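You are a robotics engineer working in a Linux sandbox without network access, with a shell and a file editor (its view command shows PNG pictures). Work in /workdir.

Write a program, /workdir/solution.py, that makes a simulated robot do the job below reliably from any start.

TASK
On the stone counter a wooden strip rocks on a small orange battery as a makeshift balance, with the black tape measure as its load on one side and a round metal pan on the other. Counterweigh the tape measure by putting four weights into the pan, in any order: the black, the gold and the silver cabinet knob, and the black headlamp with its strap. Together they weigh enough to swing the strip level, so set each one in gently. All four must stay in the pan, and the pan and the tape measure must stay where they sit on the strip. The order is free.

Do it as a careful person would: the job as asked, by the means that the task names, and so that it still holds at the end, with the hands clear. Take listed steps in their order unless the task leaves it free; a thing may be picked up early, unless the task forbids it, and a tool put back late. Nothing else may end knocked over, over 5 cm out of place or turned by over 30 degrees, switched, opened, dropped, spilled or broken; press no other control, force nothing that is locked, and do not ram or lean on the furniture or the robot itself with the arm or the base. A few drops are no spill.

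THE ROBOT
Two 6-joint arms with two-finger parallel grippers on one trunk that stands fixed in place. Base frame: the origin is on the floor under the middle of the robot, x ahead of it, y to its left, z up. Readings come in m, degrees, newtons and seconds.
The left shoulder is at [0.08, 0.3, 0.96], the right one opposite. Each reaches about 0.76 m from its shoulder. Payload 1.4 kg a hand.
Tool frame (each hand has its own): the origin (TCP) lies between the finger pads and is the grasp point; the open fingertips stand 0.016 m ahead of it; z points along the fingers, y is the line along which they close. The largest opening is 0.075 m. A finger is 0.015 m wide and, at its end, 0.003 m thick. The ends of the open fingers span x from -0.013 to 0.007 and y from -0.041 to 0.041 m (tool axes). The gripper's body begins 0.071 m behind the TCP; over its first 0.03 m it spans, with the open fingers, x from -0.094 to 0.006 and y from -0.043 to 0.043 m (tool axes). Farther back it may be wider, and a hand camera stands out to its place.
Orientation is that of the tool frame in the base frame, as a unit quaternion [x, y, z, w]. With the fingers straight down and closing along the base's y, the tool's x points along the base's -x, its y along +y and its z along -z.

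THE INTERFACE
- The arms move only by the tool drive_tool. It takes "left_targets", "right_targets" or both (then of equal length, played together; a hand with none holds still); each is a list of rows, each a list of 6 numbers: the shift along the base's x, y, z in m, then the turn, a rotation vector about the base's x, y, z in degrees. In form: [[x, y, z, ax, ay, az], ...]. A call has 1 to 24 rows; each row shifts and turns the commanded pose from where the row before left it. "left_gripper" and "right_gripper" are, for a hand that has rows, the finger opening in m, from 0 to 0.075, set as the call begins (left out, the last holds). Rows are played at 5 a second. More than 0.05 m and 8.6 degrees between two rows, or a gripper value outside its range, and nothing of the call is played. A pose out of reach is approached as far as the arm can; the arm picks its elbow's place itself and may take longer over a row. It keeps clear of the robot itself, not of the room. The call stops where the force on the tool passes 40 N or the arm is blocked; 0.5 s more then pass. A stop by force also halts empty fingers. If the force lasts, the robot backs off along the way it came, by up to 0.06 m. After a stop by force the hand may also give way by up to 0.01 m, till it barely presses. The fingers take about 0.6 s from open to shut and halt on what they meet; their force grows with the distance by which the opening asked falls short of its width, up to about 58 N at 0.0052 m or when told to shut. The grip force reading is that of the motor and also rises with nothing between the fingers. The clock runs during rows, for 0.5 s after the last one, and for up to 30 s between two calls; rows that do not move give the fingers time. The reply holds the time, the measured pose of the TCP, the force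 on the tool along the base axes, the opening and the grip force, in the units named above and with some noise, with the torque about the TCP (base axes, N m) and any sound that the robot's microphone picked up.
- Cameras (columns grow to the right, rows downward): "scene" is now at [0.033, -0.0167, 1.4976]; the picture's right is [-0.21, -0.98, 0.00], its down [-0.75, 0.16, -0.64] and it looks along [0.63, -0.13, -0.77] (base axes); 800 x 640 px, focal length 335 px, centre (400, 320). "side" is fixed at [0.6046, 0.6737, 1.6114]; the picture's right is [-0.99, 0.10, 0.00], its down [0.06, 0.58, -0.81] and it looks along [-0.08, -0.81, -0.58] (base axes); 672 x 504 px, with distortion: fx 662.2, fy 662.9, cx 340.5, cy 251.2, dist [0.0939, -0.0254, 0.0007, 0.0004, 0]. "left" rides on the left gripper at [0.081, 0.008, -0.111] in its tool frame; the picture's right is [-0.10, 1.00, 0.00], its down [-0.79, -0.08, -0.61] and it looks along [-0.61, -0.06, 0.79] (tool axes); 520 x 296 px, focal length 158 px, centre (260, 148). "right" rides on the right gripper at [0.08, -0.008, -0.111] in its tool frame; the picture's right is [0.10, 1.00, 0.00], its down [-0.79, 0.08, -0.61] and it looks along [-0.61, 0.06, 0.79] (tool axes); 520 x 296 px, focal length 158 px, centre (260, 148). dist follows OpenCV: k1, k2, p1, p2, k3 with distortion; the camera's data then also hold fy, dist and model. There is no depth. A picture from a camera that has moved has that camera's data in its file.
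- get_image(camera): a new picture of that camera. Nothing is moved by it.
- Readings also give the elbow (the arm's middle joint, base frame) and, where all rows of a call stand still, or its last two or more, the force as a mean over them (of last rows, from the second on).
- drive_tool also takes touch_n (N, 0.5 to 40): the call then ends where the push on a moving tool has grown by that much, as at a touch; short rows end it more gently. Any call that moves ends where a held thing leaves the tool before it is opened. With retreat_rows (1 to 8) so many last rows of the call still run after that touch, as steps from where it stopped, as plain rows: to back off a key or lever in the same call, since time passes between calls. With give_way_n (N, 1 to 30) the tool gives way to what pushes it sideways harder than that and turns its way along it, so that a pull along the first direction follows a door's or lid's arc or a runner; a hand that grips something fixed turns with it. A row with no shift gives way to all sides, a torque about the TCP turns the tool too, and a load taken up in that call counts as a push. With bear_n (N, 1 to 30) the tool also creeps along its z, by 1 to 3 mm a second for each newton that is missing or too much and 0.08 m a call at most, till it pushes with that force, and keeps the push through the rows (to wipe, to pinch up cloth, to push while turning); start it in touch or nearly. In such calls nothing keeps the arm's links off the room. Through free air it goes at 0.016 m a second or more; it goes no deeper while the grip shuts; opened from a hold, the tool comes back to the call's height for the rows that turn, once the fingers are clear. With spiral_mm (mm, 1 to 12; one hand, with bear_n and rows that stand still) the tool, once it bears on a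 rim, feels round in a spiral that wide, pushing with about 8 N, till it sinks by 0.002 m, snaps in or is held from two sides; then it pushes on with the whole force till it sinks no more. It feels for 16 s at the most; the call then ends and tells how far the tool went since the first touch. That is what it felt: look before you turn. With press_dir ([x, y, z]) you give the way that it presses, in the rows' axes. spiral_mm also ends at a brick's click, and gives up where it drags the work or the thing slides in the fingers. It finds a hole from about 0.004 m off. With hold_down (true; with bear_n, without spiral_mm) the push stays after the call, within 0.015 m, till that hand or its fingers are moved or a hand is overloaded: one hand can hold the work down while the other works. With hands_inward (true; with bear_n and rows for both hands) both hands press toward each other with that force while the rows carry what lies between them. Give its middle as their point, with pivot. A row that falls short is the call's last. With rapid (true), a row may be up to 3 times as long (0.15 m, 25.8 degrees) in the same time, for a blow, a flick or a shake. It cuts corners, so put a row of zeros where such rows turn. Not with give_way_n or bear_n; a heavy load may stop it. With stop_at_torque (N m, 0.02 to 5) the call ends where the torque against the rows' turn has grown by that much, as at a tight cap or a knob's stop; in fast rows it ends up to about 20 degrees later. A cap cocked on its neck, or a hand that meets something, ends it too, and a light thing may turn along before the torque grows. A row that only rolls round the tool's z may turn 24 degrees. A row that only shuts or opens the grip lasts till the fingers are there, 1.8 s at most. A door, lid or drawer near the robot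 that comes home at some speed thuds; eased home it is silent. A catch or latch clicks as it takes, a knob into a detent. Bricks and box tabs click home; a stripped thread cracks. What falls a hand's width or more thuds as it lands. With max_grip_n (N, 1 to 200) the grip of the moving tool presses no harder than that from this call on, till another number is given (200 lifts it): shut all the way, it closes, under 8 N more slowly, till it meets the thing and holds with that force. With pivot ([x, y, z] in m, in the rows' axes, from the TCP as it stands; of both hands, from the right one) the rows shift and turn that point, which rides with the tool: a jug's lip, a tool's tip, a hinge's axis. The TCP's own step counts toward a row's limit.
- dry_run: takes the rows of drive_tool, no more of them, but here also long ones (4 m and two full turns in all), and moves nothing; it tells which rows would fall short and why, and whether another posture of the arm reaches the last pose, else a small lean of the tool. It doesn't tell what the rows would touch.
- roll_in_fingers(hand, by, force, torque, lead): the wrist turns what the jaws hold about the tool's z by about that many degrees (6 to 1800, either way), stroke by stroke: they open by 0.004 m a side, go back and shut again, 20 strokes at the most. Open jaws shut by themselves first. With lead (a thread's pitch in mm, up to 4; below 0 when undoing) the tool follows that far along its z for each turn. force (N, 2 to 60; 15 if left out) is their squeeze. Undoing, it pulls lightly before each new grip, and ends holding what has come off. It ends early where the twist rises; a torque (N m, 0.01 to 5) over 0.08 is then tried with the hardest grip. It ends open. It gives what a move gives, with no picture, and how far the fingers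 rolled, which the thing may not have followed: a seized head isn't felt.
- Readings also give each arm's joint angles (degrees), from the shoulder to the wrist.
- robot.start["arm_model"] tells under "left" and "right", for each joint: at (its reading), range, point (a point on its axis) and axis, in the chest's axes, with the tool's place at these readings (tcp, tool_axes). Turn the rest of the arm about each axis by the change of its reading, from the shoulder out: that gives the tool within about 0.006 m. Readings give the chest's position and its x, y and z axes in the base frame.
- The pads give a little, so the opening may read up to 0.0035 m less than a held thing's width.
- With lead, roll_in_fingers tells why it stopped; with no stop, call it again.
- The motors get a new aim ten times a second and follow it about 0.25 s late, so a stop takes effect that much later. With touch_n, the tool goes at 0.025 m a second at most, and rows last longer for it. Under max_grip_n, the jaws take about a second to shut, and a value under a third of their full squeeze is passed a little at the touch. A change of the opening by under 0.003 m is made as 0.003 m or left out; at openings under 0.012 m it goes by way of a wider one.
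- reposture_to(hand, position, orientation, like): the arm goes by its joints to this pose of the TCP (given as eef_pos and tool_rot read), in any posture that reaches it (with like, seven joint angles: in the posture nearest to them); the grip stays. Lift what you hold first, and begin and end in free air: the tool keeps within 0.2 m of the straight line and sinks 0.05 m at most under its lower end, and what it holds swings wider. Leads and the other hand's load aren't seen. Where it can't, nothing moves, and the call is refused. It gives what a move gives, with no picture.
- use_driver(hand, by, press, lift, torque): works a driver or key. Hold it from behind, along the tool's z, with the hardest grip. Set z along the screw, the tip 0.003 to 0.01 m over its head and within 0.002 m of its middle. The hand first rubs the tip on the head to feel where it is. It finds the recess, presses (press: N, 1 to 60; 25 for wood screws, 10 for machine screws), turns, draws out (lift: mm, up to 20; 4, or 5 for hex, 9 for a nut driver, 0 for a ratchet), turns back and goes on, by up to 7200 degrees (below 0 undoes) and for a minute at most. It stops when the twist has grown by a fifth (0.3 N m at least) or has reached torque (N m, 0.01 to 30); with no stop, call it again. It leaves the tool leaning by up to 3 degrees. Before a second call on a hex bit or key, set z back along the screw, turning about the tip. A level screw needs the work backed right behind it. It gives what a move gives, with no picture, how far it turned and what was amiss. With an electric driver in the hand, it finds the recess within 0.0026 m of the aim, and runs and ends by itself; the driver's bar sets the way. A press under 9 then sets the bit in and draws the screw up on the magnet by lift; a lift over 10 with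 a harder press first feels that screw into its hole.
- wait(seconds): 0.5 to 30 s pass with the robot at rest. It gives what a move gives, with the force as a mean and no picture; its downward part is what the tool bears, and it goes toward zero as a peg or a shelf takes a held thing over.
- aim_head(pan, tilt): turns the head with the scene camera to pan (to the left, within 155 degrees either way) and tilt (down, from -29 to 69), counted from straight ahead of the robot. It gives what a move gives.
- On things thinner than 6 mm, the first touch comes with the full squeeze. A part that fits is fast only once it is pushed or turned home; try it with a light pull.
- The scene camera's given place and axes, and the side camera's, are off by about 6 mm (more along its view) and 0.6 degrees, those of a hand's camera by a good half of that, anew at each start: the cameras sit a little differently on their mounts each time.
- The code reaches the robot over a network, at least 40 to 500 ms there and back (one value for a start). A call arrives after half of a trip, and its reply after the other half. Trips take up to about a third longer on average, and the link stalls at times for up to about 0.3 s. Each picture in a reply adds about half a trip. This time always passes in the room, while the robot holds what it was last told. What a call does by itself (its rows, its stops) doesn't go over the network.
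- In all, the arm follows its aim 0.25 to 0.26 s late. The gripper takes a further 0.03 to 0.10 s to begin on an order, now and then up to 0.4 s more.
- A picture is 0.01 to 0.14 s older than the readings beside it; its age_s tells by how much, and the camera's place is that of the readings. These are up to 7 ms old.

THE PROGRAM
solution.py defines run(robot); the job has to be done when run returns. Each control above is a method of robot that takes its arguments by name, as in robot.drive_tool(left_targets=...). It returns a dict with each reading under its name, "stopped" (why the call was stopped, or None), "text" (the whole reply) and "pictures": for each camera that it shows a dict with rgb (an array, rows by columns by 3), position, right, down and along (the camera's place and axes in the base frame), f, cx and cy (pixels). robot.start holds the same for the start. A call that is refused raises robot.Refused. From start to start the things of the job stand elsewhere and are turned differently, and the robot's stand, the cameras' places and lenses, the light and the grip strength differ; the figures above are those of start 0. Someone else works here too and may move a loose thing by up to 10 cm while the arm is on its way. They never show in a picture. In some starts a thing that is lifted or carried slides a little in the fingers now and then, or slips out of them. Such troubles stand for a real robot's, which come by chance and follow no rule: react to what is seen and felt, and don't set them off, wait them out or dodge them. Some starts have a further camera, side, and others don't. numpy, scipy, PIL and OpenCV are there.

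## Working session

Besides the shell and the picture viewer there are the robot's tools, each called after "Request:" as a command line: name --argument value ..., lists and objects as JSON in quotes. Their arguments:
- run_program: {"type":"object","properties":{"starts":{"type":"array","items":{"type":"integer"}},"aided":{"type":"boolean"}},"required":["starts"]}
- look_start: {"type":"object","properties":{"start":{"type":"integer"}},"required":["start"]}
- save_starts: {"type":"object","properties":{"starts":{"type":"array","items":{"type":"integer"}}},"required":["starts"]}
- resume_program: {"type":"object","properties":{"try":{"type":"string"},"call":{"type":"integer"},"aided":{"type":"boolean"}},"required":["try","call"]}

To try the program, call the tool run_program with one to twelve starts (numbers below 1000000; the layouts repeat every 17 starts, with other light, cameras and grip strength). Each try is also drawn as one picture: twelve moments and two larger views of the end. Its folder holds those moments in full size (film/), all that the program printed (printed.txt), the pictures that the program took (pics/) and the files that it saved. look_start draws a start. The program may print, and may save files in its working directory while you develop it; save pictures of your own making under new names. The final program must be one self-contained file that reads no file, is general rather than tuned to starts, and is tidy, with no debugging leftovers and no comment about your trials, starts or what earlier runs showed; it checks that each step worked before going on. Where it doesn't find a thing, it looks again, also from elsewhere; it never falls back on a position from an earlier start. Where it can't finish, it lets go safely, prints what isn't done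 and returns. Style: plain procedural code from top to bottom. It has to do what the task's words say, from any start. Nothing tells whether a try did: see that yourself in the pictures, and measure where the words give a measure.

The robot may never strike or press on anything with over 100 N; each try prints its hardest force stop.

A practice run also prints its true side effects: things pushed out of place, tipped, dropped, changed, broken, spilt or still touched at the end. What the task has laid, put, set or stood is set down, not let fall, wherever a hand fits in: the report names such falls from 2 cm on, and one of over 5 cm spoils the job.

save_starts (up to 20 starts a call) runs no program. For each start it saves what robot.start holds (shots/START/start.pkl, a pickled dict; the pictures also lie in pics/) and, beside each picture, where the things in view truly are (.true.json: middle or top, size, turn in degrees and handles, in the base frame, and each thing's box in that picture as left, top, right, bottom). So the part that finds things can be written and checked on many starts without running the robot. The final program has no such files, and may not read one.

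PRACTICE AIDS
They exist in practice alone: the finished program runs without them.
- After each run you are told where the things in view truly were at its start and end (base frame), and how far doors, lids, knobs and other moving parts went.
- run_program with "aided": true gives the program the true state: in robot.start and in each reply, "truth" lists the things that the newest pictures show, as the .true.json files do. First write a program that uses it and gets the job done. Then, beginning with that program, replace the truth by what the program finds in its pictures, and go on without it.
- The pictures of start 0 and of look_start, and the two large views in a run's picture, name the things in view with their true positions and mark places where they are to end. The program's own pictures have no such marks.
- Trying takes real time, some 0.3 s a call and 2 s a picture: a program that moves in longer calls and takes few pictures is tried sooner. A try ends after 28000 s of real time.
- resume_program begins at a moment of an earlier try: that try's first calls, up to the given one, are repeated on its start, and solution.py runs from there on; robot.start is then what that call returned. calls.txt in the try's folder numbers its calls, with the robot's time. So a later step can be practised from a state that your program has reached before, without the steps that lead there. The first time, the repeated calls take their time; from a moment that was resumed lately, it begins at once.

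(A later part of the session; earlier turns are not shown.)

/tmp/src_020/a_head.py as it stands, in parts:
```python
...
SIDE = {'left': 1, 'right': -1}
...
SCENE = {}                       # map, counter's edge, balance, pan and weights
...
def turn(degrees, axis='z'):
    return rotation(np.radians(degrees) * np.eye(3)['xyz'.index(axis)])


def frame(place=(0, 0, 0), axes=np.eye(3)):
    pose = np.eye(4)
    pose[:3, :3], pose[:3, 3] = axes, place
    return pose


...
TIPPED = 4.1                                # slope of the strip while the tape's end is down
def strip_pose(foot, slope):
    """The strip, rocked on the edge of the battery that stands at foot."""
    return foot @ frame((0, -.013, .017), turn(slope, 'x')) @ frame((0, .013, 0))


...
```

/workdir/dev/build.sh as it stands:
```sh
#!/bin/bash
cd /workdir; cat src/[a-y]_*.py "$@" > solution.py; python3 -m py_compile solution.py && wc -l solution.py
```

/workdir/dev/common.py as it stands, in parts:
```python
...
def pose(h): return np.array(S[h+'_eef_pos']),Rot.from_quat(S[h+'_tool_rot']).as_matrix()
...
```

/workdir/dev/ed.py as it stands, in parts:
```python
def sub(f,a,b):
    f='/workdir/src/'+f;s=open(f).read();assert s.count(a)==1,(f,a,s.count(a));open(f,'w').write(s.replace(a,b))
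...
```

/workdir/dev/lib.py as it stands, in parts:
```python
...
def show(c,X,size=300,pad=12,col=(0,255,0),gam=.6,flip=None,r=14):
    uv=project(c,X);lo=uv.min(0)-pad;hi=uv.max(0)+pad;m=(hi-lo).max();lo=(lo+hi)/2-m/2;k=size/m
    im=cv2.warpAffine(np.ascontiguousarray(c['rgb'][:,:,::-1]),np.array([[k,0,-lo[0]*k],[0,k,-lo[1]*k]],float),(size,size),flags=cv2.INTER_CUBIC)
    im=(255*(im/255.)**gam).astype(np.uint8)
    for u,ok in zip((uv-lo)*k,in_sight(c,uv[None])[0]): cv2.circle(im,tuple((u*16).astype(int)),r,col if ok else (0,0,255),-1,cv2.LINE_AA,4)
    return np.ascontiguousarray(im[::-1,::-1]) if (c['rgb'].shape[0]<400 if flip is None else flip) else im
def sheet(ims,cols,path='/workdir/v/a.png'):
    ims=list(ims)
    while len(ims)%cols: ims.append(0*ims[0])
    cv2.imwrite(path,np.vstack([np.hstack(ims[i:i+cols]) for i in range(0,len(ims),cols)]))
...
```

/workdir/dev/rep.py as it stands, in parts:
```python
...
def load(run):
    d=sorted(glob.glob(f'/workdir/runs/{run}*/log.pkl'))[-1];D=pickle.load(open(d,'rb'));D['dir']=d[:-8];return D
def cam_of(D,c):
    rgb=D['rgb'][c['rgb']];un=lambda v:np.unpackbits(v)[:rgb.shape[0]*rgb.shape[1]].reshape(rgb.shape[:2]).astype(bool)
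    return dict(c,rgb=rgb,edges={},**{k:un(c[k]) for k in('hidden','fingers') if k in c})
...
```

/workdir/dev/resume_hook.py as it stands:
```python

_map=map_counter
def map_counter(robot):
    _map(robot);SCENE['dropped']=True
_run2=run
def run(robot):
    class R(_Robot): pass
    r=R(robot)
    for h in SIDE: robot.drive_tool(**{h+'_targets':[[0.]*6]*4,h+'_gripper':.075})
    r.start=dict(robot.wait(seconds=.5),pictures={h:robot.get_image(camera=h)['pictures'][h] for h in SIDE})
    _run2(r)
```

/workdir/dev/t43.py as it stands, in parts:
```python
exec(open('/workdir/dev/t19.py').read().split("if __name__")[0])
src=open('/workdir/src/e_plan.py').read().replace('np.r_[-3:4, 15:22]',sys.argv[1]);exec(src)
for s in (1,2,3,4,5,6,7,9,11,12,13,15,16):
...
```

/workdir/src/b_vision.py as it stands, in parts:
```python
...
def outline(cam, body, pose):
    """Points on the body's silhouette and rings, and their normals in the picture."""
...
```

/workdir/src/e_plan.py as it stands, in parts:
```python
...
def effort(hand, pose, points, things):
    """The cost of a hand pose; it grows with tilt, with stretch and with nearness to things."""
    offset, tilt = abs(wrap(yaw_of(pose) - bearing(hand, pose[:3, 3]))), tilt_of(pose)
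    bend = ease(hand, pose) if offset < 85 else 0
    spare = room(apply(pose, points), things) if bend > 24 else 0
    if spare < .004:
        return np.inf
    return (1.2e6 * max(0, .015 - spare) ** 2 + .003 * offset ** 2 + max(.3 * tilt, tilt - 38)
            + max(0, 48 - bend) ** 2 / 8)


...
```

```bash
cd /workdir; cat src/f_act.py; ls runs | tail -30
```

```text
# ---------------------------------------------------------------- getting about

def carried(hand):
    """Points on the hand and on its load, in the tool frame."""
    state, points = HANDS[hand], hand_points(width(hand))
    return np.vstack([points, apply(state['hold'], state['load']['body']['points'])]) if state['load'] else points


def way_out(hand, pose, lifts=(0, .012, .024)):
    """The pose a short way off that best leads the hand and its load out of a narrow place."""
    points, things, found = carried(hand), standing(), []
    for shift in grid(np.arange(-2, 3) * .012, np.arange(-2, 3) * .012, lifts):
        out = swung(hand, frame(shift) @ pose, pose[2, 3] + shift[2])
        spare = np.array([room(apply(nudge(pose, gap(out, pose) * part), points), things) for part in (.3, .6, 1)])
        found.append((out, -norm(shift) - 200 * ((.017 - spare).clip(0) ** 2).sum() - (ease(hand, out) < 20)))
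    return best_of(found)[0]


def travel(robot, hand, goal):
    """Go to the goal on the lowest way that keeps clear of everything known."""
    now, points, things = where(hand), carried(hand), standing()
    if room(apply(now, points), things) < .012:
        move(robot, hand, way_out(hand, now), .012)
        now = where(hand)
    needed = min([.017] + [room(apply(pose, points), things) - .003 for pose in (now, goal)])
    ways = [[now, goal]] + [[now, lifted(hand, now, level), lifted(hand, goal, level), goal]
                            for level in max(now[2, 3], goal[2, 3]) + np.arange(0, .16, .015)]
    for way in ways:
        if all(room(apply(nudge(a, gap(b, a) * part), points), things) > needed
               for a, b in zip(way, way[1:]) for part in np.linspace(0, 1, int(norm(gap(b, a)[:3]) / .012) + 2)):
            for pose in way[1:]:
                for slip in (.004, .014):
                    if norm(gap(pose, where(hand))[:3]) > slip or norm(gap(pose, where(hand))[3:]) > .07:
                        move(robot, hand, pose, .022 if HANDS[hand]['load'] else .04)
                if norm(gap(pose, where(hand))[:3]) > .02:
                    raise Trouble(f'the {hand} hand does not get there')
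            return
    raise Trouble(f'the {hand} hand finds no clear way')


def clear_above(hand, pose, spare):
    """The pose, lifted till the hand and its load keep that far from everything known."""
    while room(apply(pose, carried(hand)), standing()) < spare:
        pose = swung(hand, pose, pose[2, 3] + .004)
    return pose


def park(robot, hand):
    goal = on_map(hand, tool((.29, .48 * SIDE[hand], .99), 38 * SIDE[hand], 10))
    if norm(gap(goal, where(hand))[:3]) > .05:
        if SCENE:
            travel(robot, hand, goal)
        else:
            move(robot, hand, goal, .045)


# ---------------------------------------------------------------- measuring

SEEN = .19                       # least score of a close fit


def measure(cams, body, pose, spread):
    """Fit a thing; where a hand camera saw too little stone to find its place, the thing is its landmark."""
    if cams[0]['located']:
        return fit(cams, body, pose, spread)
    seen, score = fit(cams, body, pose, (.006, .005, .003, *spread[3:]))
    shift, hand = frame(gap(pose, seen)[:3]), cams[0]['hand']
    if score > SEEN:
        learn_offsets(hand, shift @ where(hand), (.0005, 1))
    return shift @ seen, score


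def see_pan(cams):
    """Renew the pan's pose and the strip's slope; what lies in the pan moves along."""
    seat, found = inv(SCENE['strip']) @ SCENE['pan'], []
    for slope in (TIPPED, 1.5, 0, -TIPPED) if len(cams) > 1 else [SCENE['slope']]:
        pan, score = measure(cams, PAN, strip_pose(SCENE['foot'], slope) @ seat, (.004, .003, .002, 0, 0, 0))
        found.append(((slope, pan), score - 4 * norm(gap(pan, strip_pose(SCENE['foot'], slope) @ seat)[:3])))
    (slope, pan), score = best_of(found)
    if score < SEEN:
        raise Trouble('the pan is not seen where it was')
    for weight in lying('pan'):
        weight['pose'] = pan @ inv(SCENE['pan']) @ weight['pose']
    SCENE.update(slope=slope, strip=strip_pose(SCENE['foot'], slope), pan=pan)


def see_weight(cam, weight, needed=True):
    """Renew the pose of a weight on the counter from a close picture."""
    spread = (.005, .005, 0, 0, 0, .1 * (weight['name'] == 'headlamp'))
    pose, score = measure([cam], weight['body'], weight['pose'], spread)
    if score > SEEN:
        weight['pose'] = pose
    elif needed:
        SCENE['mistaken'].append(weight['pose'][:3, 3])
        raise Trouble(f"the {weight['name']} is not seen where it was")


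def see_hold(cam):
    """Renew the pose of the load in the fingers."""
    state = HANDS[cam['hand']]
    body, level = state['load']['body'], tool((0, 0, 0), 0, tilt_of(inv(state['hold'])))
    pose, score = fit([dict(cam, pose=level @ state['mount'], hidden=cam['fingers'])], body, level @ state['hold'],
                      (.002, .001, .003) + ((0, 0, 0) if body is KNOB else (.03, .08, .03)))
    if score > SEEN:
        state['hold'] = inv(level) @ pose


# ---------------------------------------------------------------- handling

def grasp(robot, step):
    """Shut the fingers on the step's weight."""
    hand, weight, state = step['hand'], step['weight'], HANDS[step['hand']]
    low = (weight['pose'] @ step['grip'])[2, 3]
    set_fingers(robot, hand, step['opening'])
    travel(robot, hand, way_out(hand, swung(hand, weight['pose'] @ step['grip'], low + .055)))
    see_weight(look(robot, hand, .01), weight)
    for _ in range(3):
        move(robot, hand, swung(hand, weight['pose'] @ step['grip'], low + .036), .012)
        see_weight(look(robot, hand), weight)
        goal = weight['pose'] @ step['grip']
        if room(apply(goal, carried(hand)), standing(weight)) < .002:
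            raise Trouble(f"there is no room round the {weight['name']}")
        align(robot, hand, goal, low + .034, .0015)
        dip(robot, hand, low)
        cam = look(robot, hand)
        if cam['located']:
            see_weight(cam, weight, needed=False)
        ahead, aside, up = turn(-yaw_of(goal)) @ gap(weight['pose'] @ step['grip'], where(hand))[:3]
        note('miss', np.round([ahead * 1e3, aside * 1e3, up * 1e3], 1))
        if abs(ahead) < .0045 and abs(aside) < .006 and abs(up) < .006:
            break
        rise(robot, hand, low + .036)
    else:
        raise Trouble(f"the hand does not settle round the {weight['name']}")
    set_fingers(robot, hand, 0)
    note('width', round(width(hand), 4))
    if abs(width(hand) - step['shut']) > .006:
        set_fingers(robot, hand, step['opening'])
        raise Trouble(f"the grip missed the {weight['name']}")
    state.update(load=weight, step=step,
                 hold=inv(where(hand)) @ frame(turn(yaw_of(goal)) @ (0, -aside, 0)) @ weight['pose'])
    weight['state'] = 'held'


def lift(robot, hand):
    low = where(hand)[2, 3]
    move(robot, hand, way_out(hand, where(hand), [.022]), .012)
    rise(robot, hand, low + .022)
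    see_hold(look(robot, hand))


def holding(hand, spot, height):
    """The hand pose that holds the load that high over a spot, as nearly upright as the arm's reach allows."""
    state, found = HANDS[hand], []
    for lean in range(11):
        pose = inv(state['hold']) @ frame(axes=turn(-lean, 'y'))
        load = pose @ state['hold']
        lowest = apply(load, state['load']['body']['points'])[:, 2].min()
        pose = spot @ frame((-load[0, 3], -load[1, 3], height - lowest)) @ pose
        found.append((pose, min(28, ease(hand, pose)) - lean))
    return best_of(found)[0]


def let_go(robot, hand, place):
    state = HANDS[hand]
    state['load'].update(state=place, pose=where(hand) @ state['hold'])
    state['load'] = None
    set_fingers(robot, hand, width(hand) + (.009 if place == 'pan' else .02))


def upright(pose, base):
    """The pose, set flat on the plane of the base."""
    local = inv(base) @ pose
    return base @ frame(local[:3, 3] * (1, 1, 0), turn(yaw_of(local)))


def slide(robot, hand, shift):
    start = where(hand)
    for part in np.linspace(0, 1, int(norm(shift) / .012) + 2)[1:]:
        move(robot, hand, frame(shift * part) @ start, .006)


def pull(robot, step):
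    """Slide the load over the counter to its spot."""
    try:
        slide(robot, step['hand'], gap(step['spot'], step['weight']['pose'])[:3])
    finally:
        let_go(robot, step['hand'], 'counter')


def put_on_counter(robot, step):
    hand, weight = step['hand'], step['weight']
    goal = holding(hand, step['spot'], .002)
    travel(robot, hand, swung(hand, goal, goal[2, 3] + .026))
    see_hold(look(robot, hand, .01))
    goal = holding(hand, step['spot'], .002)
    align(robot, hand, goal, goal[2, 3] + .018, .003)
    dip(robot, hand, goal[2, 3])
    let_go(robot, hand, 'counter')
    weight['pose'] = upright(weight['pose'], SCENE['foot'])
    rise(robot, hand, goal[2, 3] + .04)
    see_weight(look(robot, hand), weight)


def seat_for(step):
    """The headlamp's seat is the pan's floor; the knobs stand on its strap, the far two first.

    All seats lie a little toward the strip's end, where the weights have more leverage.
    """
    pan = SCENE['pan']
    axes = turn(bearing('left', pan[:3, 3]) - yaw_of(pan) - yaw_of(step['grip']))
    if step['weight']['name'] == 'headlamp':
        return pan @ frame(axes @ (-.0005, .004, FLOOR), axes)
    lamp, span = lying('pan', 'headlamp')[0], np.arange(-.028, .0281, .001)
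    seats = grid(span, span, [0])
    places = apply(inv(pan) @ lamp['pose'] @ lamp['body']['top'], seats)
    spare = [.029 - norm(seats, axis=1), .0141 - seats[:, 0], .036 - norm(places[:, :2], axis=1)]
    spare += [norm((places - (inv(pan) @ w['pose'])[:3, 3])[:, :2], axis=1) - .0314 for w in lying('pan', 'knob')]
    unwanted = np.min([norm(seats - (x, y, 0), axis=1) + later
                       for x, y, later in ((.0105, .022, 0), (.0105, -.016, .001), (-.0195, .003, .012))], 0)
    return pan @ frame(places[np.argmax(np.min(spare, 0).clip(None, .004) - .5 * unwanted)], axes)


def put_in_pan(robot, step):
    """Carry the load low to the pan's side, over the rim, and down onto its seat."""
    hand, weight = 'left', step['weight']
    seat, from_left = seat_for(step), (inv(SCENE['foot']) @ where(hand))[1, 3] > ON_STRIP[1, 3]
    gate = frame(apply(SCENE['foot'], (-.108, ON_STRIP[1, 3] + (.085 if from_left else -.085), 0)), turn(yaw_of(seat)))
    travel(robot, hand, clear_above(hand, holding(hand, gate, .016), .018))
    see_hold(look(robot, hand, .008))
    travel(robot, hand, clear_above(hand, holding(hand, seat, .003), .014))
    cam = look(robot, hand, .008)
    see_hold(cam)
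    see_pan([cam])
    seat = seat_for(step)
    goal = holding(hand, seat, .003)
    hover = clear_above(hand, goal, .012)
    align(robot, hand, goal, hover[2, 3] - .002)
    if hover[2, 3] > goal[2, 3] + .04:
        move(robot, hand, swung(hand, where(hand), goal[2, 3] + .022), .008)
        align(robot, hand, goal, goal[2, 3] + .022, .002)
    dip(robot, hand, goal[2, 3])
    astray = gap(SCENE['strip'] @ ON_STRIP, SCENE['pan'])[:3] * (1, 1, 0)
    note('astray', np.round(astray * 1e3))
    if weight['name'] == 'headlamp' and norm(astray) > .012:      # a fall has knocked the pan: ease it back
        slide(robot, hand, astray)
        SCENE['pan'], seat = frame(astray) @ SCENE['pan'], frame(astray) @ seat
    note('release', inv(seat) @ where(hand) @ HANDS[hand]['hold'])
    let_go(robot, hand, 'pan')
    weight['pose'] = upright(nudge(seat, gap(weight['pose'], seat) * .6), seat)
    rise(robot, hand, hover[2, 3] + .01)


016_start34
017_start35
017_start36
017_start37
017_start38
017_start39
017_start40
017_start41
017_start42
018_start36
018_start41
018_start42
018_start43
018_start44
018_start45
018_start46
018_start50
019_start42
020_start47
020_start48
020_start49
020_start51
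020_start52
020_start53
020_start54
020_start55
020_start56
020_start57
020_start63
020_start67
```

```bash
cd /workdir; cat runs/020_start53/printed.txt | head -30; grep -n "" runs/020_start53/calls.txt | awk -F: '{print}' | sed -n 1,5p; awk 'NR>1' runs/020_start53/calls.txt | grep -n "15[0-9]\.\|14[0-9]\." | head -30; cat runs/019_start42/printed.txt; ls runs/018_start42
```

```text
146 the left hand was stopped: stopped in row 5 (left hand): the held thing left the tool; the commanded pose is now the measured one
174 the headlamp was not found
268 the headlamp is not seen where it was
297 the headlamp was not found
355 the headlamp was not found
446 the headlamp is not seen where it was
478 the headlamp was not found
571 the headlamp is not seen where it was
634 the headlamp is not seen where it was
702 the headlamp is not seen where it was
732 the headlamp was not found
792 the headlamp was not found
883 the headlamp is not seen where it was
913 the headlamp was not found
Not done: the strip was not seen level; 0 of the 4 weights were set into the pan.
1:1 1.4 s drive_tool
2:2 3.5 s drive_tool
3:3 4.9 s drive_tool
4:4 6.9 s drive_tool
5:5 8.1 s aim_head
54:55 146.3 s drive_tool
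55:56 148.8 s wait
56:57 150.6 s drive_tool
57:58 153.9 s drive_tool
58:59 154.2 s get_image
59:60 155.8 s drive_tool
60:61 159.0 s drive_tool
61:62 159.3 s get_image
Done: the weights are in the pan and the strip has swung level.
calls.txt
film
film.png
log.pkl
pics
printed.txt
solution.py
```

```bash
cd /workdir; dev/build.sh dev/hooks.py dev/resume_hook.py; python3 - <<'E'
import pickle,numpy as np
d=pickle.load(open('runs/018_start42/log.pkl','rb'))
print(d['scene'].keys())
np.set_printoptions(precision=5,suppress=True)
print(repr(d['scene']['foot']),d['scene']['edge'])
for e in d['log']:
    if e[0]=='fit':
        print(e[2],e[4],[c['pose'][:3,3] for c in e[3]][:1], e[6][:3,3]); 
        if e[2]=='see_pan': break
E
sed -n 52,62p runs/018_start42/calls.txt
```

```text
1224 solution.py
dict_keys(['foot', 'strip', 'pan', 'edge'])
array([[ 0.99996,  0.00849, -0.     ,  0.66755],
       [-0.00849,  0.99996, -0.     , -0.02677],
       [ 0.     ,  0.     ,  1.     ,  0.915  ],
       [ 0.     ,  0.     ,  0.     ,  1.     ]]) -0.15800000000000008
map_counter BALANCE [array([0.0486, 0.0001, 1.5255])] [ 0.66755 -0.0268   0.92906]
see_pan PAN [array([0.0486 , 0.0001 , 1.52937])] [0.67151 0.15573 0.95747]
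52 114.2 s drive_tool
53 115.8 s drive_tool
54 117.9 s wait
55 119.6 s drive_tool
56 123.0 s drive_tool
57 123.2 s get_image
58 124.5 s drive_tool
59 127.5 s drive_tool
60 127.7 s get_image
61 129.9 s drive_tool
62 130.2 s get_image
```

Request:
resume_program --try "020_start53" --call 58 --aided true

```text
start 53: the program ran to its end; ended at 971 s after 256 calls; force stops 0; side effects: none; picture: runs/021_start53/film.png
truly, at the start (base frame, m): cabinet knob middle [0.541, 0.031, 0.928], turned 28.0 degrees; drain pan middle [0.66, 0.2, 0.98], turned -90.0 degrees; cabinet knob middle [0.557, -0.032, 0.928], turned 137.0 degrees; cabinet knob middle [0.582, -0.136, 0.928], turned -177.0 degrees; headlamp middle [0.554, 0.128, 0.933], turned 3.0 degrees; tape measure middle [0.66, -0.14, 0.953], turned -90.0 degrees; cap nut middle [0.722, 0.437, 0.919], turned -90.0 degrees; nine volt battery middle [0.66, 0.02, 0.923], turned 0.0 degrees; marked trim strip middle [0.66, 0.019, 0.939], turned -90.0 degrees; lamp bracket middle [0.801, 0.376, 0.935], turned -70.0 degrees
truly, at the end (base frame, m): cabinet knob middle [0.541, 0.031, 0.928], turned 28.0 degrees; drain pan middle [0.68, 0.199, 0.98], turned -92.0 degrees; cabinet knob middle [0.557, -0.032, 0.928], turned 137.0 degrees; cabinet knob middle [0.582, -0.136, 0.928], turned -177.0 degrees; headlamp middle [0.61, 0.1, 0.947], turned -70.0 degrees; tape measure middle [0.664, -0.14, 0.953], turned -93.0 degrees; cap nut middle [0.722, 0.437, 0.919], turned -90.0 degrees
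230 the grip missed the headlamp
287 the headlamp is not seen where it was
346 the headlamp is not seen where it was
371 the headlamp was not found
424 the headlamp was not found
511 the headlamp is not seen where it was
535 the headlamp was not found
623 the headlamp is not seen where it was
680 the headlamp is not seen where it was
706 the headlamp was not found
793 the headlamp is not seen where it was
850 the headlamp is not seen where it was
875 the headlamp was not found
963 the headlamp is not seen where it was
Not done: the strip was not seen level; 0 of the 4 weights were set into the pan.
```

View /workdir/runs/021_start53/film.png

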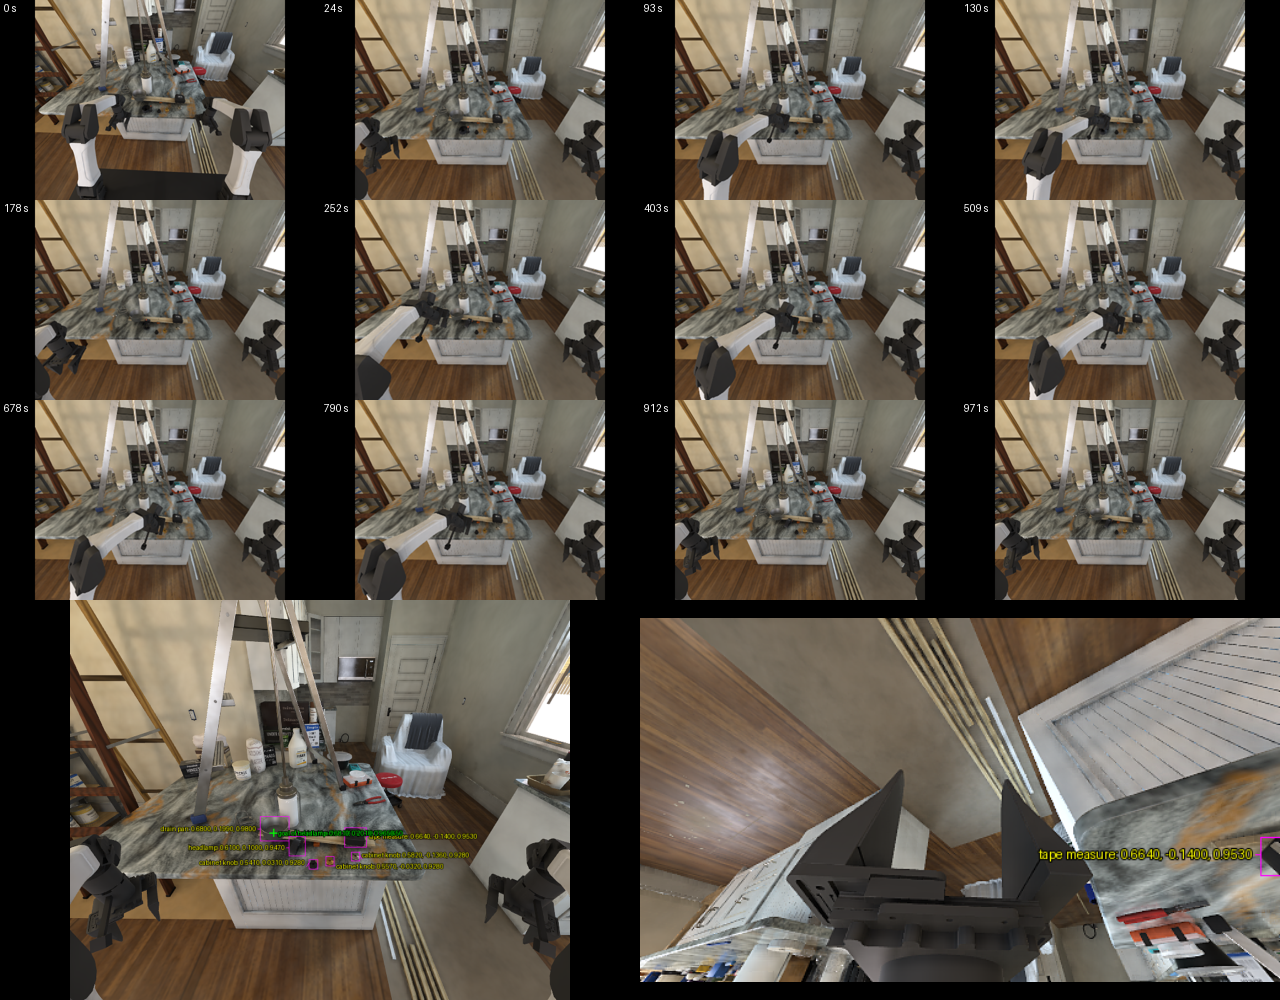

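```bash
cd /workdir; cat dev/rep.py | head -60; python3 dev/rep.py 021_start53 150 300 "note text fit" | cut -c1-220 | head -60
```

```text
exec(open('/workdir/dev/lib.py').read())
def load(run):
    d=sorted(glob.glob(f'/workdir/runs/{run}*/log.pkl'))[-1];D=pickle.load(open(d,'rb'));D['dir']=d[:-8];return D
def cam_of(D,c):
    rgb=D['rgb'][c['rgb']];un=lambda v:np.unpackbits(v)[:rgb.shape[0]*rgb.shape[1]].reshape(rgb.shape[:2]).astype(bool)
    return dict(c,rgb=rgb,edges={},**{k:un(c[k]) for k in('hidden','fingers') if k in c})
U=np.array([1e3]*3+[57.3]*3)
def v(x,n=1): return '['+' '.join(f'{a:.{n}f}' for a in x)+']'
def report(D,t0=0,t1=1e9,kinds='look fit note text truth'):
    last={}
    for e in D['log']:
        if e[0]=='truth':
            for t in e[3]:
                key=t['name'] if 'knob' not in t['name'] else None
                if key in('drain pan','headlamp','tape measure','marked trim strip','nine volt battery'):
                    now=np.r_[np.array(t['centre'])*1e3,t['yaw'],t['tilt']]
                    if key in last and abs(now-last[key]).max()>1.5 and t0<=e[1]<=t1 and 'truth' in kinds and key in kinds+'drain pan tape measure marked trim strip nine volt battery': print(f'{e[1]:.0f} TRUE',key,v(now,0))
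                    if key not in last or abs(now-last[key]).max()>1.5: last[key]=now
        if e[0] not in kinds or not t0<=(e[1] or 0)<=t1: continue
        if e[0]=='look': print(f'{e[1]:.0f} look',e[2][0],e[3]['agree'],v(e[4]*U),'at',v(e[5][:3,3]*1e3,0),f'h{yaw_of(e[5]):.0f} t{tilt_of(e[5]):.0f} w{e[6]*1e3:.1f}')
        if e[0]=='fit': print(f'{e[1]:.0f}   fit',e[2],e[4],f'{e[7]:.2f}',v(gap(e[6],e[5])*U))
        if e[0]=='move': print(f'{e[1]:.0f}     move',e[2][0],v(e[4][:3,3]*1e3,0),v(gap(e[4],e[3])[:3]*1e3),e[5])
        if e[0]=='note': print(f'{e[1]:.0f} NOTE',*[v(gap(a,np.eye(4))*U) if getattr(a,'shape',0)==(4,4) else a for a in e[2]])
        if e[0]=='text': print(e[1],'TEXT',e[2],[l for l in e[3].split('\n') if 'sound' in l or 'heard' in l])
def fits(D,t0,t1,cols=6,size=230,only=None):
    ims=[]
    for e in D['log']:
        if e[0]=='fit' and t0<=e[1]<=t1 and (only is None or only in e[2]+e[4]):
            c=cam_of(D,e[3][-1]);ims.append(label(show(c,outline(c,globals()[e[4]],e[6])[0],size,r=10),f'{e[1]:.0f} {e[2]} {e[7]:.2f}'))
    sheet(ims,cols)
if __name__=='__main__':
    a=sys.argv;D=load(a[1]);t0,t1=(float(a[2]),float(a[3])) if len(a)>3 else (0,1e9)
    if len(a)>4 and a[4]=='pic': fits(D,t0,t1,only=a[5] if len(a)>5 else None)
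    else: report(D,t0,t1,*a[4:5])
164   fit map_counter BALANCE 0.40 [0.3 -1.0 -0.9 -0.0 -0.0 -1.3]
185 NOTE survey 5
185   fit see_pan PAN 0.35 [1.7 1.3 -1.2 0.0 0.0 0.0]
185   fit see_pan PAN 0.31 [0.5 -1.5 8.2 0.0 0.0 0.0]
185   fit see_pan PAN 0.26 [2.2 -1.8 11.1 0.0 0.0 0.0]
185   fit see_pan PAN 0.02 [-2.1 -1.3 -0.6 0.0 0.0 0.0]
185 NOTE found headlamp 0.29 True [616.1 107.0 935.7 6.5 -26.5 -8.4] [0.14 0.29 0.29 0.14 0.27 0.23]
185 NOTE found knob 0.36 True [548.6 26.7 915.0 0.0 -0.0 -1.3] [0.36 0.34 0.25]
185 NOTE found knob 0.34 True [563.6 -36.1 915.0 0.0 -0.0 -1.3] [0.36 0.34 0.25]
185 NOTE found knob 0.25 True [588.3 -140.5 915.0 0.0 -0.0 -1.3] [0.36 0.34 0.25]
185 NOTE step left headlamp pull
218   fit see_weight HEADLAMP 0.32 [-0.2 0.0 0.0 -0.0 0.0 0.3]
220   fit see_weight HEADLAMP 0.36 [-0.4 -0.2 0.0 -0.0 -0.0 0.2]
224   fit see_weight HEADLAMP 0.06 [-3.0 3.1 0.0 0.0 -0.0 1.6]
224 NOTE miss [-0.8 -0.3  3.2]
229 NOTE width 0.0257
230 NOTE TROUBLE the grip missed the headlamp
254 NOTE survey 5
254   fit see_pan PAN 0.32 [17.3 -2.5 1.0 0.0 0.0 0.0]
254   fit see_pan PAN 0.27 [16.7 -4.5 8.3 0.0 0.0 0.0]
254   fit see_pan PAN 0.01 [0.0 4.6 0.4 0.0 0.0 0.0]
254   fit see_pan PAN 0.06 [-3.3 3.7 -3.3 0.0 0.0 0.0]
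254 NOTE found headlamp 0.15 True [584.9 335.8 915.0 0.0 -0.0 160.6] [0.15 0.08 0.1  0.12 0.09 0.12]
254 NOTE found knob 0.36 True [548.0 26.5 915.0 0.0 -0.0 -1.3] [0.36 0.33 0.26]
254 NOTE found knob 0.33 True [563.6 -36.0 915.0 0.0 -0.0 -1.3] [0.36 0.33 0.26]
254 NOTE found knob 0.26 True [588.0 -140.7 915.0 0.0 -0.0 -1.3] [0.36 0.33 0.26]
254 NOTE step left headlamp counter
287   fit see_weight HEADLAMP 0.04 [11.3 6.7 0.0 -0.0 0.0 -0.5]
287 NOTE TROUBLE the headlamp is not seen where it was
```

```bash
cd /workdir; python3 dev/rep.py 021_start53 210 256 "note text truth move look headlamp" | cut -c1-200 | head -50; python3 - <<'E'
exec(open('/workdir/dev/rep.py').read().split("if __name__")[0])
D=load('021_start53')
ims=[]
for e in D['log']:
    if e[0]=='fit' and 210<=e[1]<=230:
        c=cam_of(D,e[3][-1]);ims.append(show(c,outline(c,globals()[e[4]],e[6])[0],420,r=30))
for e in D['log']:
    if e[0]=='look' and 240<=e[1]<=256:
        c=cam_of(D,e[3]);ims.append(cv2.resize(c['rgb'][:,112:408],(420,420),interpolation=cv2.INTER_CUBIC))
sheet(ims[:6],3)
E
```

```text
218     move l [590 107 1004] [-0.1 -1.9 0.2] [-7.5, 2.8, -3.3]
218 look l 298 [-0.9 -4.5 -0.1 -0.4 0.1 -0.3] at [589 102 1003] h-15 t47 w75.1
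220     move l [590 109 983] [-0.6 1.0 -1.5] [0.1, -0.4, 1.7]
220 look l 376 [0.1 -0.3 0.2 0.0 0.0 0.0] at [590 109 983] h-15 t44 w75.1
222     move l [591 108 968] [0.7 -1.3 5.3] [-11.2, 2.9, -2.4]
224     move l [592 107 953] [0.8 -1.0 -3.3] [-3.5, 1.5, 0.9]
224     move l [591 109 946] [-1.3 1.7 -3.6] [-6.4, 2.6, -1.0]
224 TRUE headlamp [587 87 949 149 90]
224 look l 430 [0.7 -0.4 0.3 0.0 -0.1 -0.0] at [591 108 946] h-16 t40 w75.1
224 NOTE miss [-0.8 -0.3  3.2]
229 NOTE width 0.0257
230 NOTE TROUBLE the grip missed the headlamp
234     move l [590 109 993] [-0.3 0.1 1.0] [-2.5, 0.8, -2.3]
237     move l [301 471 997] [0.2 1.6 8.9] [-4.4, -3.3, -3.8]
237 TRUE drain pan [680 199 980 -92 4]
237 TRUE headlamp [610 100 947 -70 103]
237 TRUE tape measure [664 -140 953 -93 4]
242     move r [474 -60 1063] [-1.9 -0.6 -1.8] [-7.9, -6.0, -5.7]
242 TRUE nine volt battery [664 20 923 -1 0]
242 TRUE marked trim strip [675 20 939 -94 4]
242 look r 309 [0.2 -1.9 -0.2 -0.2 -0.1 -0.2] at [474 -62 1063] h10 t35 w75.1
244     move r [475 -128 1011] [0.9 0.9 5.6] [2.8, 1.6, 1.6]
244 look r 206 [0.2 1.1 0.3 0.0 -0.0 0.2] at [476 -127 1011] h10 t35 w75.1
248     move r [289 -474 984] [-2.3 -0.8 -0.9] [-5.1, 3.2, -4.1]
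252     move l [485 252 1064] [2.0 1.2 -0.6] [-6.0, 0.4, -3.5]
252 look l 387 [-1.8 2.5 -1.2 -0.2 -0.1 0.5] at [483 254 1063] h-14 t36 w74.5
254     move l [481 123 1005] [0.9 2.3 0.0] [-1.6, 1.3, 1.1]
254 look l 251 [1.1 -0.2 0.3 0.2 0.1 -0.2] at [482 123 1005] h-16 t35 w74.5
254 NOTE survey 5
254 NOTE found headlamp 0.15 True [584.9 335.8 915.0 0.0 -0.0 160.6] [0.15 0.08 0.1  0.12 0.09 0.12]
254 NOTE found knob 0.36 True [548.0 26.5 915.0 0.0 -0.0 -1.3] [0.36 0.33 0.26]
254 NOTE found knob 0.33 True [563.6 -36.0 915.0 0.0 -0.0 -1.3] [0.36 0.33 0.26]
254 NOTE found knob 0.26 True [588.0 -140.7 915.0 0.0 -0.0 -1.3] [0.36 0.33 0.26]
254 NOTE step left headlamp counter
```

View /workdir/v/a.png

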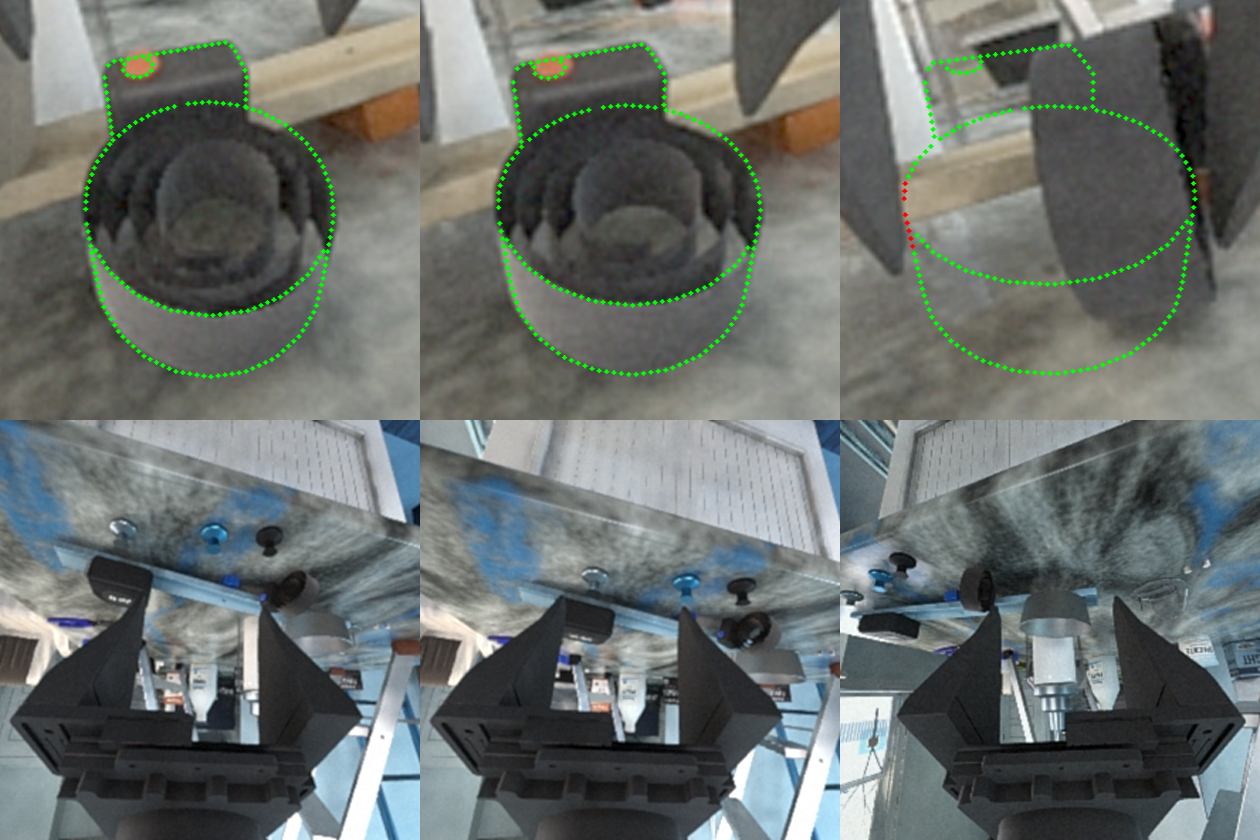

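```bash
cd /workdir; python3 - <<'E'
exec(open('/workdir/dev/ed.py').read())
sub('e_plan.py',"""    return (1.2e6 * max(0, .015 - spare) ** 2 + .003 * offset ** 2 + max(.3 * tilt, tilt - 38)
            + max(0, 48 - bend) ** 2 / 8)""","""    return (1.2e6 * max(0, .015 - spare) ** 2 + .003 * offset ** 2 + max(.3 * tilt, tilt - 38)
            + max(0, 48 - bend) ** 2 / 8 + 4e3 * pose[2, 1] ** 2)""")
sub('e_plan.py',"it grows with tilt, with stretch and with nearness to things.","it grows with tilt, roll, stretch and nearness to things.")
E
cat dev/ed.py; cat dev/t46.py; cat > dev/resume_hook.py <<'E'

_map=map_counter
def map_counter(robot):
    _map(robot);SCENE['dropped']=True
    if abs(SCENE['foot'][1,3]+.0268)<.02:
        foot=frame((.66755,-.02677,.915),turn(-.4864));strip=strip_pose(foot,TIPPED)
        SCENE['map']['pose'][2,3]=1.52937
        SCENE.update(foot=foot,strip=strip,edge=-.158)
_run2=run
def run(robot):
    class R(_Robot): pass
    r=R(robot)
    for h in SIDE: robot.drive_tool(**{h+'_targets':[[0.]*6]*4,h+'_gripper':.075})
    r.start=dict(robot.wait(seconds=.5),pictures={h:robot.get_image(camera=h)['pictures'][h] for h in SIDE})
    _run2(r)
E
dev/build.sh dev/hooks.py dev/resume_hook.py; python3 dev/t46.py 021_start53:185:1 2>&1 | tail -8 | cut -c1-200
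```

```text
def sub(f,a,b):
    f='/workdir/src/'+f;s=open(f).read();assert s.count(a)==1,(f,a,s.count(a));open(f,'w').write(s.replace(a,b))
def redef(f,name,new):
    import re
    f='/workdir/src/'+f;s=open(f).read();i=s.index(f'def {name}(');m=re.search(r'\n\n\n(?=\S)',s[i:]);j=i+m.start() if m else len(s.rstrip())
    open(f,'w').write(s[:i]+new.strip('\n')+s[j:])
exec(open('/workdir/dev/rep.py').read().split("if __name__")[0])
def note(*a): print('  ',a[1],a[2],v(gap(a[4],np.eye(4))*U,0),a[5])
for arg in sys.argv[1:]:
    run,t,dropped=arg.split(':');D=load(run);S=[e for e in D['log'] if e[0]=='fit' and e[2]=='see_pan' and len(e[3])>1]
    e=min(S,key=lambda e:abs(e[1]-int(t)));cams=[cam_of(D,c) for c in e[3]];SCENE.update(D['scene'],weights=[],mistaken=[],dropped=int(dropped),slope=TIPPED,map=cams[0]);SCENE['strip']=strip_pose(SCENE['foot'],TIPPED);SCENE['pan']=e[6]
    print(arg);t0=time.time();find_weights(cams);print('  ',round(time.time()-t0),'s')
    if '53' in run:
        for h in SIDE: HANDS[h]=dict(offsets=np.zeros(18),load=None)
        p=plan();G=p['weight']['pose']@p['grip'];print(p['then'],p['hand'],p['at'],v(G[:3,3]*1e3),yaw_of(G),tilt_of(G),G[2,1],v(p['spot'][:3,3]*1e3))
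1228 solution.py
021_start53:185:1
   headlamp 0.29 [616 107 936 6 -26 -8] [0.14 0.29 0.29 0.14 0.27 0.23]
   knob 0.36 [549 27 915 0 -0 -1] [0.36 0.34 0.25]
   knob 0.34 [564 -36 915 0 -0 -1] [0.36 0.34 0.25]
   knob 0.25 [588 -141 915 0 -0 -1] [0.36 0.34 0.25]
   63 s
pull left (-0.0165, 0, 0.0234) [591.0 106.6 949.2] 11.185931690016705 42.20425589891962 -0.01567745211765845 [563.7 140.1 935.7]
```

Request:
resume_program --try "018_start42" --call 57 --aided true

```text
start 42: the program ran to its end; ended at 539 s after 230 calls; force stops 0; side effects: none; picture: runs/022_start42/film.png
truly, at the start (base frame, m): cabinet knob middle [0.57, -0.031, 0.928], turned 83.0 degrees; drain pan middle [0.66, 0.15, 0.98], turned -90.0 degrees; cabinet knob middle [0.549, -0.165, 0.928], turned 17.0 degrees; cabinet knob middle [0.567, -0.305, 0.928], turned -41.0 degrees; headlamp middle [0.575, 0.04, 0.933], turned 82.0 degrees; tape measure middle [0.66, -0.19, 0.953], turned -90.0 degrees; cap nut middle [0.722, 0.387, 0.919], turned -90.0 degrees; cap nut middle [0.731, 0.364, 0.919], turned -90.0 degrees; nine volt battery middle [0.66, -0.03, 0.923], turned 0.0 degrees; marked trim strip middle [0.66, -0.031, 0.939], turned -90.0 degrees; lamp bracket middle [0.801, 0.326, 0.935], turned -70.0 degrees
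truly, at the end (base frame, m): cabinet knob middle [0.665, 0.186, 0.995], turned 100.0 degrees; drain pan middle [0.665, 0.161, 0.968], turned -86.0 degrees; cabinet knob middle [0.657, 0.15, 0.994], turned 45.0 degrees; cabinet knob middle [0.635, 0.174, 0.991], turned 6.0 degrees; headlamp middle [0.658, 0.158, 0.963], turned -100.0 degrees; tape measure middle [0.659, -0.189, 0.963], turned -91.0 degrees; cap nut middle [0.722, 0.387, 0.919], turned -90.0 degrees
truly, parts that move: pliers handle turns from 0 (shut) to 30 (open) degrees: 0 at the start, 0 to 0 on the way, 0 at the end
Done: the weights are in the pan and the strip has swung level.
```

Request:
resume_program --try "020_start53" --call 58 --aided true

```text
start 53: the program ran to its end; ended at 481 s after 173 calls; force stops 0; side effects: none; picture: runs/023_start53/film.png
truly, at the start (base frame, m): cabinet knob middle [0.541, 0.031, 0.928], turned 28.0 degrees; drain pan middle [0.66, 0.2, 0.98], turned -90.0 degrees; cabinet knob middle [0.557, -0.032, 0.928], turned 137.0 degrees; cabinet knob middle [0.582, -0.136, 0.928], turned -177.0 degrees; headlamp middle [0.554, 0.128, 0.933], turned 3.0 degrees; tape measure middle [0.66, -0.14, 0.953], turned -90.0 degrees; cap nut middle [0.722, 0.437, 0.919], turned -90.0 degrees; nine volt battery middle [0.66, 0.02, 0.923], turned 0.0 degrees; marked trim strip middle [0.66, 0.019, 0.939], turned -90.0 degrees; lamp bracket middle [0.801, 0.376, 0.935], turned -70.0 degrees
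truly, at the end (base frame, m): cabinet knob middle [0.663, 0.231, 0.989], turned 48.0 degrees; drain pan middle [0.662, 0.204, 0.968], turned -89.0 degrees; cabinet knob middle [0.658, 0.193, 0.988], turned 159.0 degrees; cabinet knob middle [0.635, 0.216, 0.988], turned -157.0 degrees; headlamp middle [0.659, 0.207, 0.967], turned 82.0 degrees; tape measure middle [0.66, -0.139, 0.962], turned -90.0 degrees; cap nut middle [0.722, 0.437, 0.919], turned -90.0 degrees; cap nut middle [0.731, 0.414, 0.919], turned -90.0 degrees
Done: the weights are in the pan and the strip has swung level.
```

```bash
cd /workdir; python3 dev/rep.py 022_start42 0 600 "note text truth" | grep -v "miss\|width\|battery" | cut -c1-160 | head -50; python3 dev/rep.py 023_start53 0 600 "note text truth" | grep  "astray\|drain\|step" | cut -c1-160; dev/build.sh dev/hooks.py; rm -rf /tmp/src_024; cp -r src /tmp/src_024
```

```text
157 NOTE survey 5
157 NOTE found headlamp 0.32 True [558.9 120.8 915.0 0.0 0.0 128.9] [0.19 0.08 0.08 0.32 0.09 0.1 ]
157 NOTE found knob 0.38 True [555.1 -161.5 915.0 0.0 0.0 -0.5] [0.38 0.36 0.28]
157 NOTE found knob 0.36 True [577.6 -27.9 915.0 0.0 0.0 -0.5] [0.38 0.36 0.28]
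157 NOTE found knob 0.28 True [572.5 -302.2 915.0 0.0 0.0 -0.5] [0.38 0.36 0.28]
157 NOTE step left headlamp counter
229 NOTE step left headlamp counter
271 NOTE step left headlamp pan
309 NOTE astray [-16. -13.  -0.]
312 NOTE release [-1.5 1.1 3.7 -0.1 -1.5 -0.2]
316 NOTE step left knob pan
321 TRUE drain pan [663 158 981 -85 4]
349 NOTE astray [ -4. -10.  -0.]
349 NOTE release [1.4 -0.6 0.5 0.1 0.2 -0.5]
353 NOTE step left knob pan
387 NOTE astray [ -2. -10.  -0.]
387 NOTE release [-0.7 -0.4 3.4 -0.0 0.0 -0.2]
391 NOTE step right knob counter
428 NOTE step left knob pan
473 NOTE astray [-4. -9.  0.]
473 NOTE release [-0.6 0.0 1.2 0.6 0.2 -0.5]
484 TRUE drain pan [665 161 968 -86 0]
484 TRUE tape measure [659 -189 963 -91 0]
489 TRUE marked trim strip [660 -31 938 -91 0]
502 NOTE survey 5
502 NOTE found headlamp 0.15 False [584.3 294.3 915.0 0.0 0.0 162.0] [0.15 0.08 0.08 0.12 0.08 0.08]
502 NOTE found knob 0.15 False [565.7 275.6 915.0 0.0 0.0 -0.5] [0.15 0.14 0.14]
502 NOTE found knob 0.14 False [611.8 287.3 915.0 0.0 0.0 -0.5] [0.15 0.14 0.14]
502 NOTE found knob 0.14 False [637.7 248.7 915.0 0.0 0.0 -0.5] [0.15 0.14 0.14]
184 NOTE step left headlamp pull
259 NOTE step left headlamp pan
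316 NOTE astray [0. 1. 0.]
320 NOTE step left knob pan
349 NOTE astray [-1. -0.  0.]
352 NOTE step left knob pan
382 NOTE astray [-0. -1.  0.]
386 NOTE step left knob pan
416 NOTE astray [-1.  0.  0.]
426 TRUE drain pan [662 204 968 -89 1]
1213 solution.py
```

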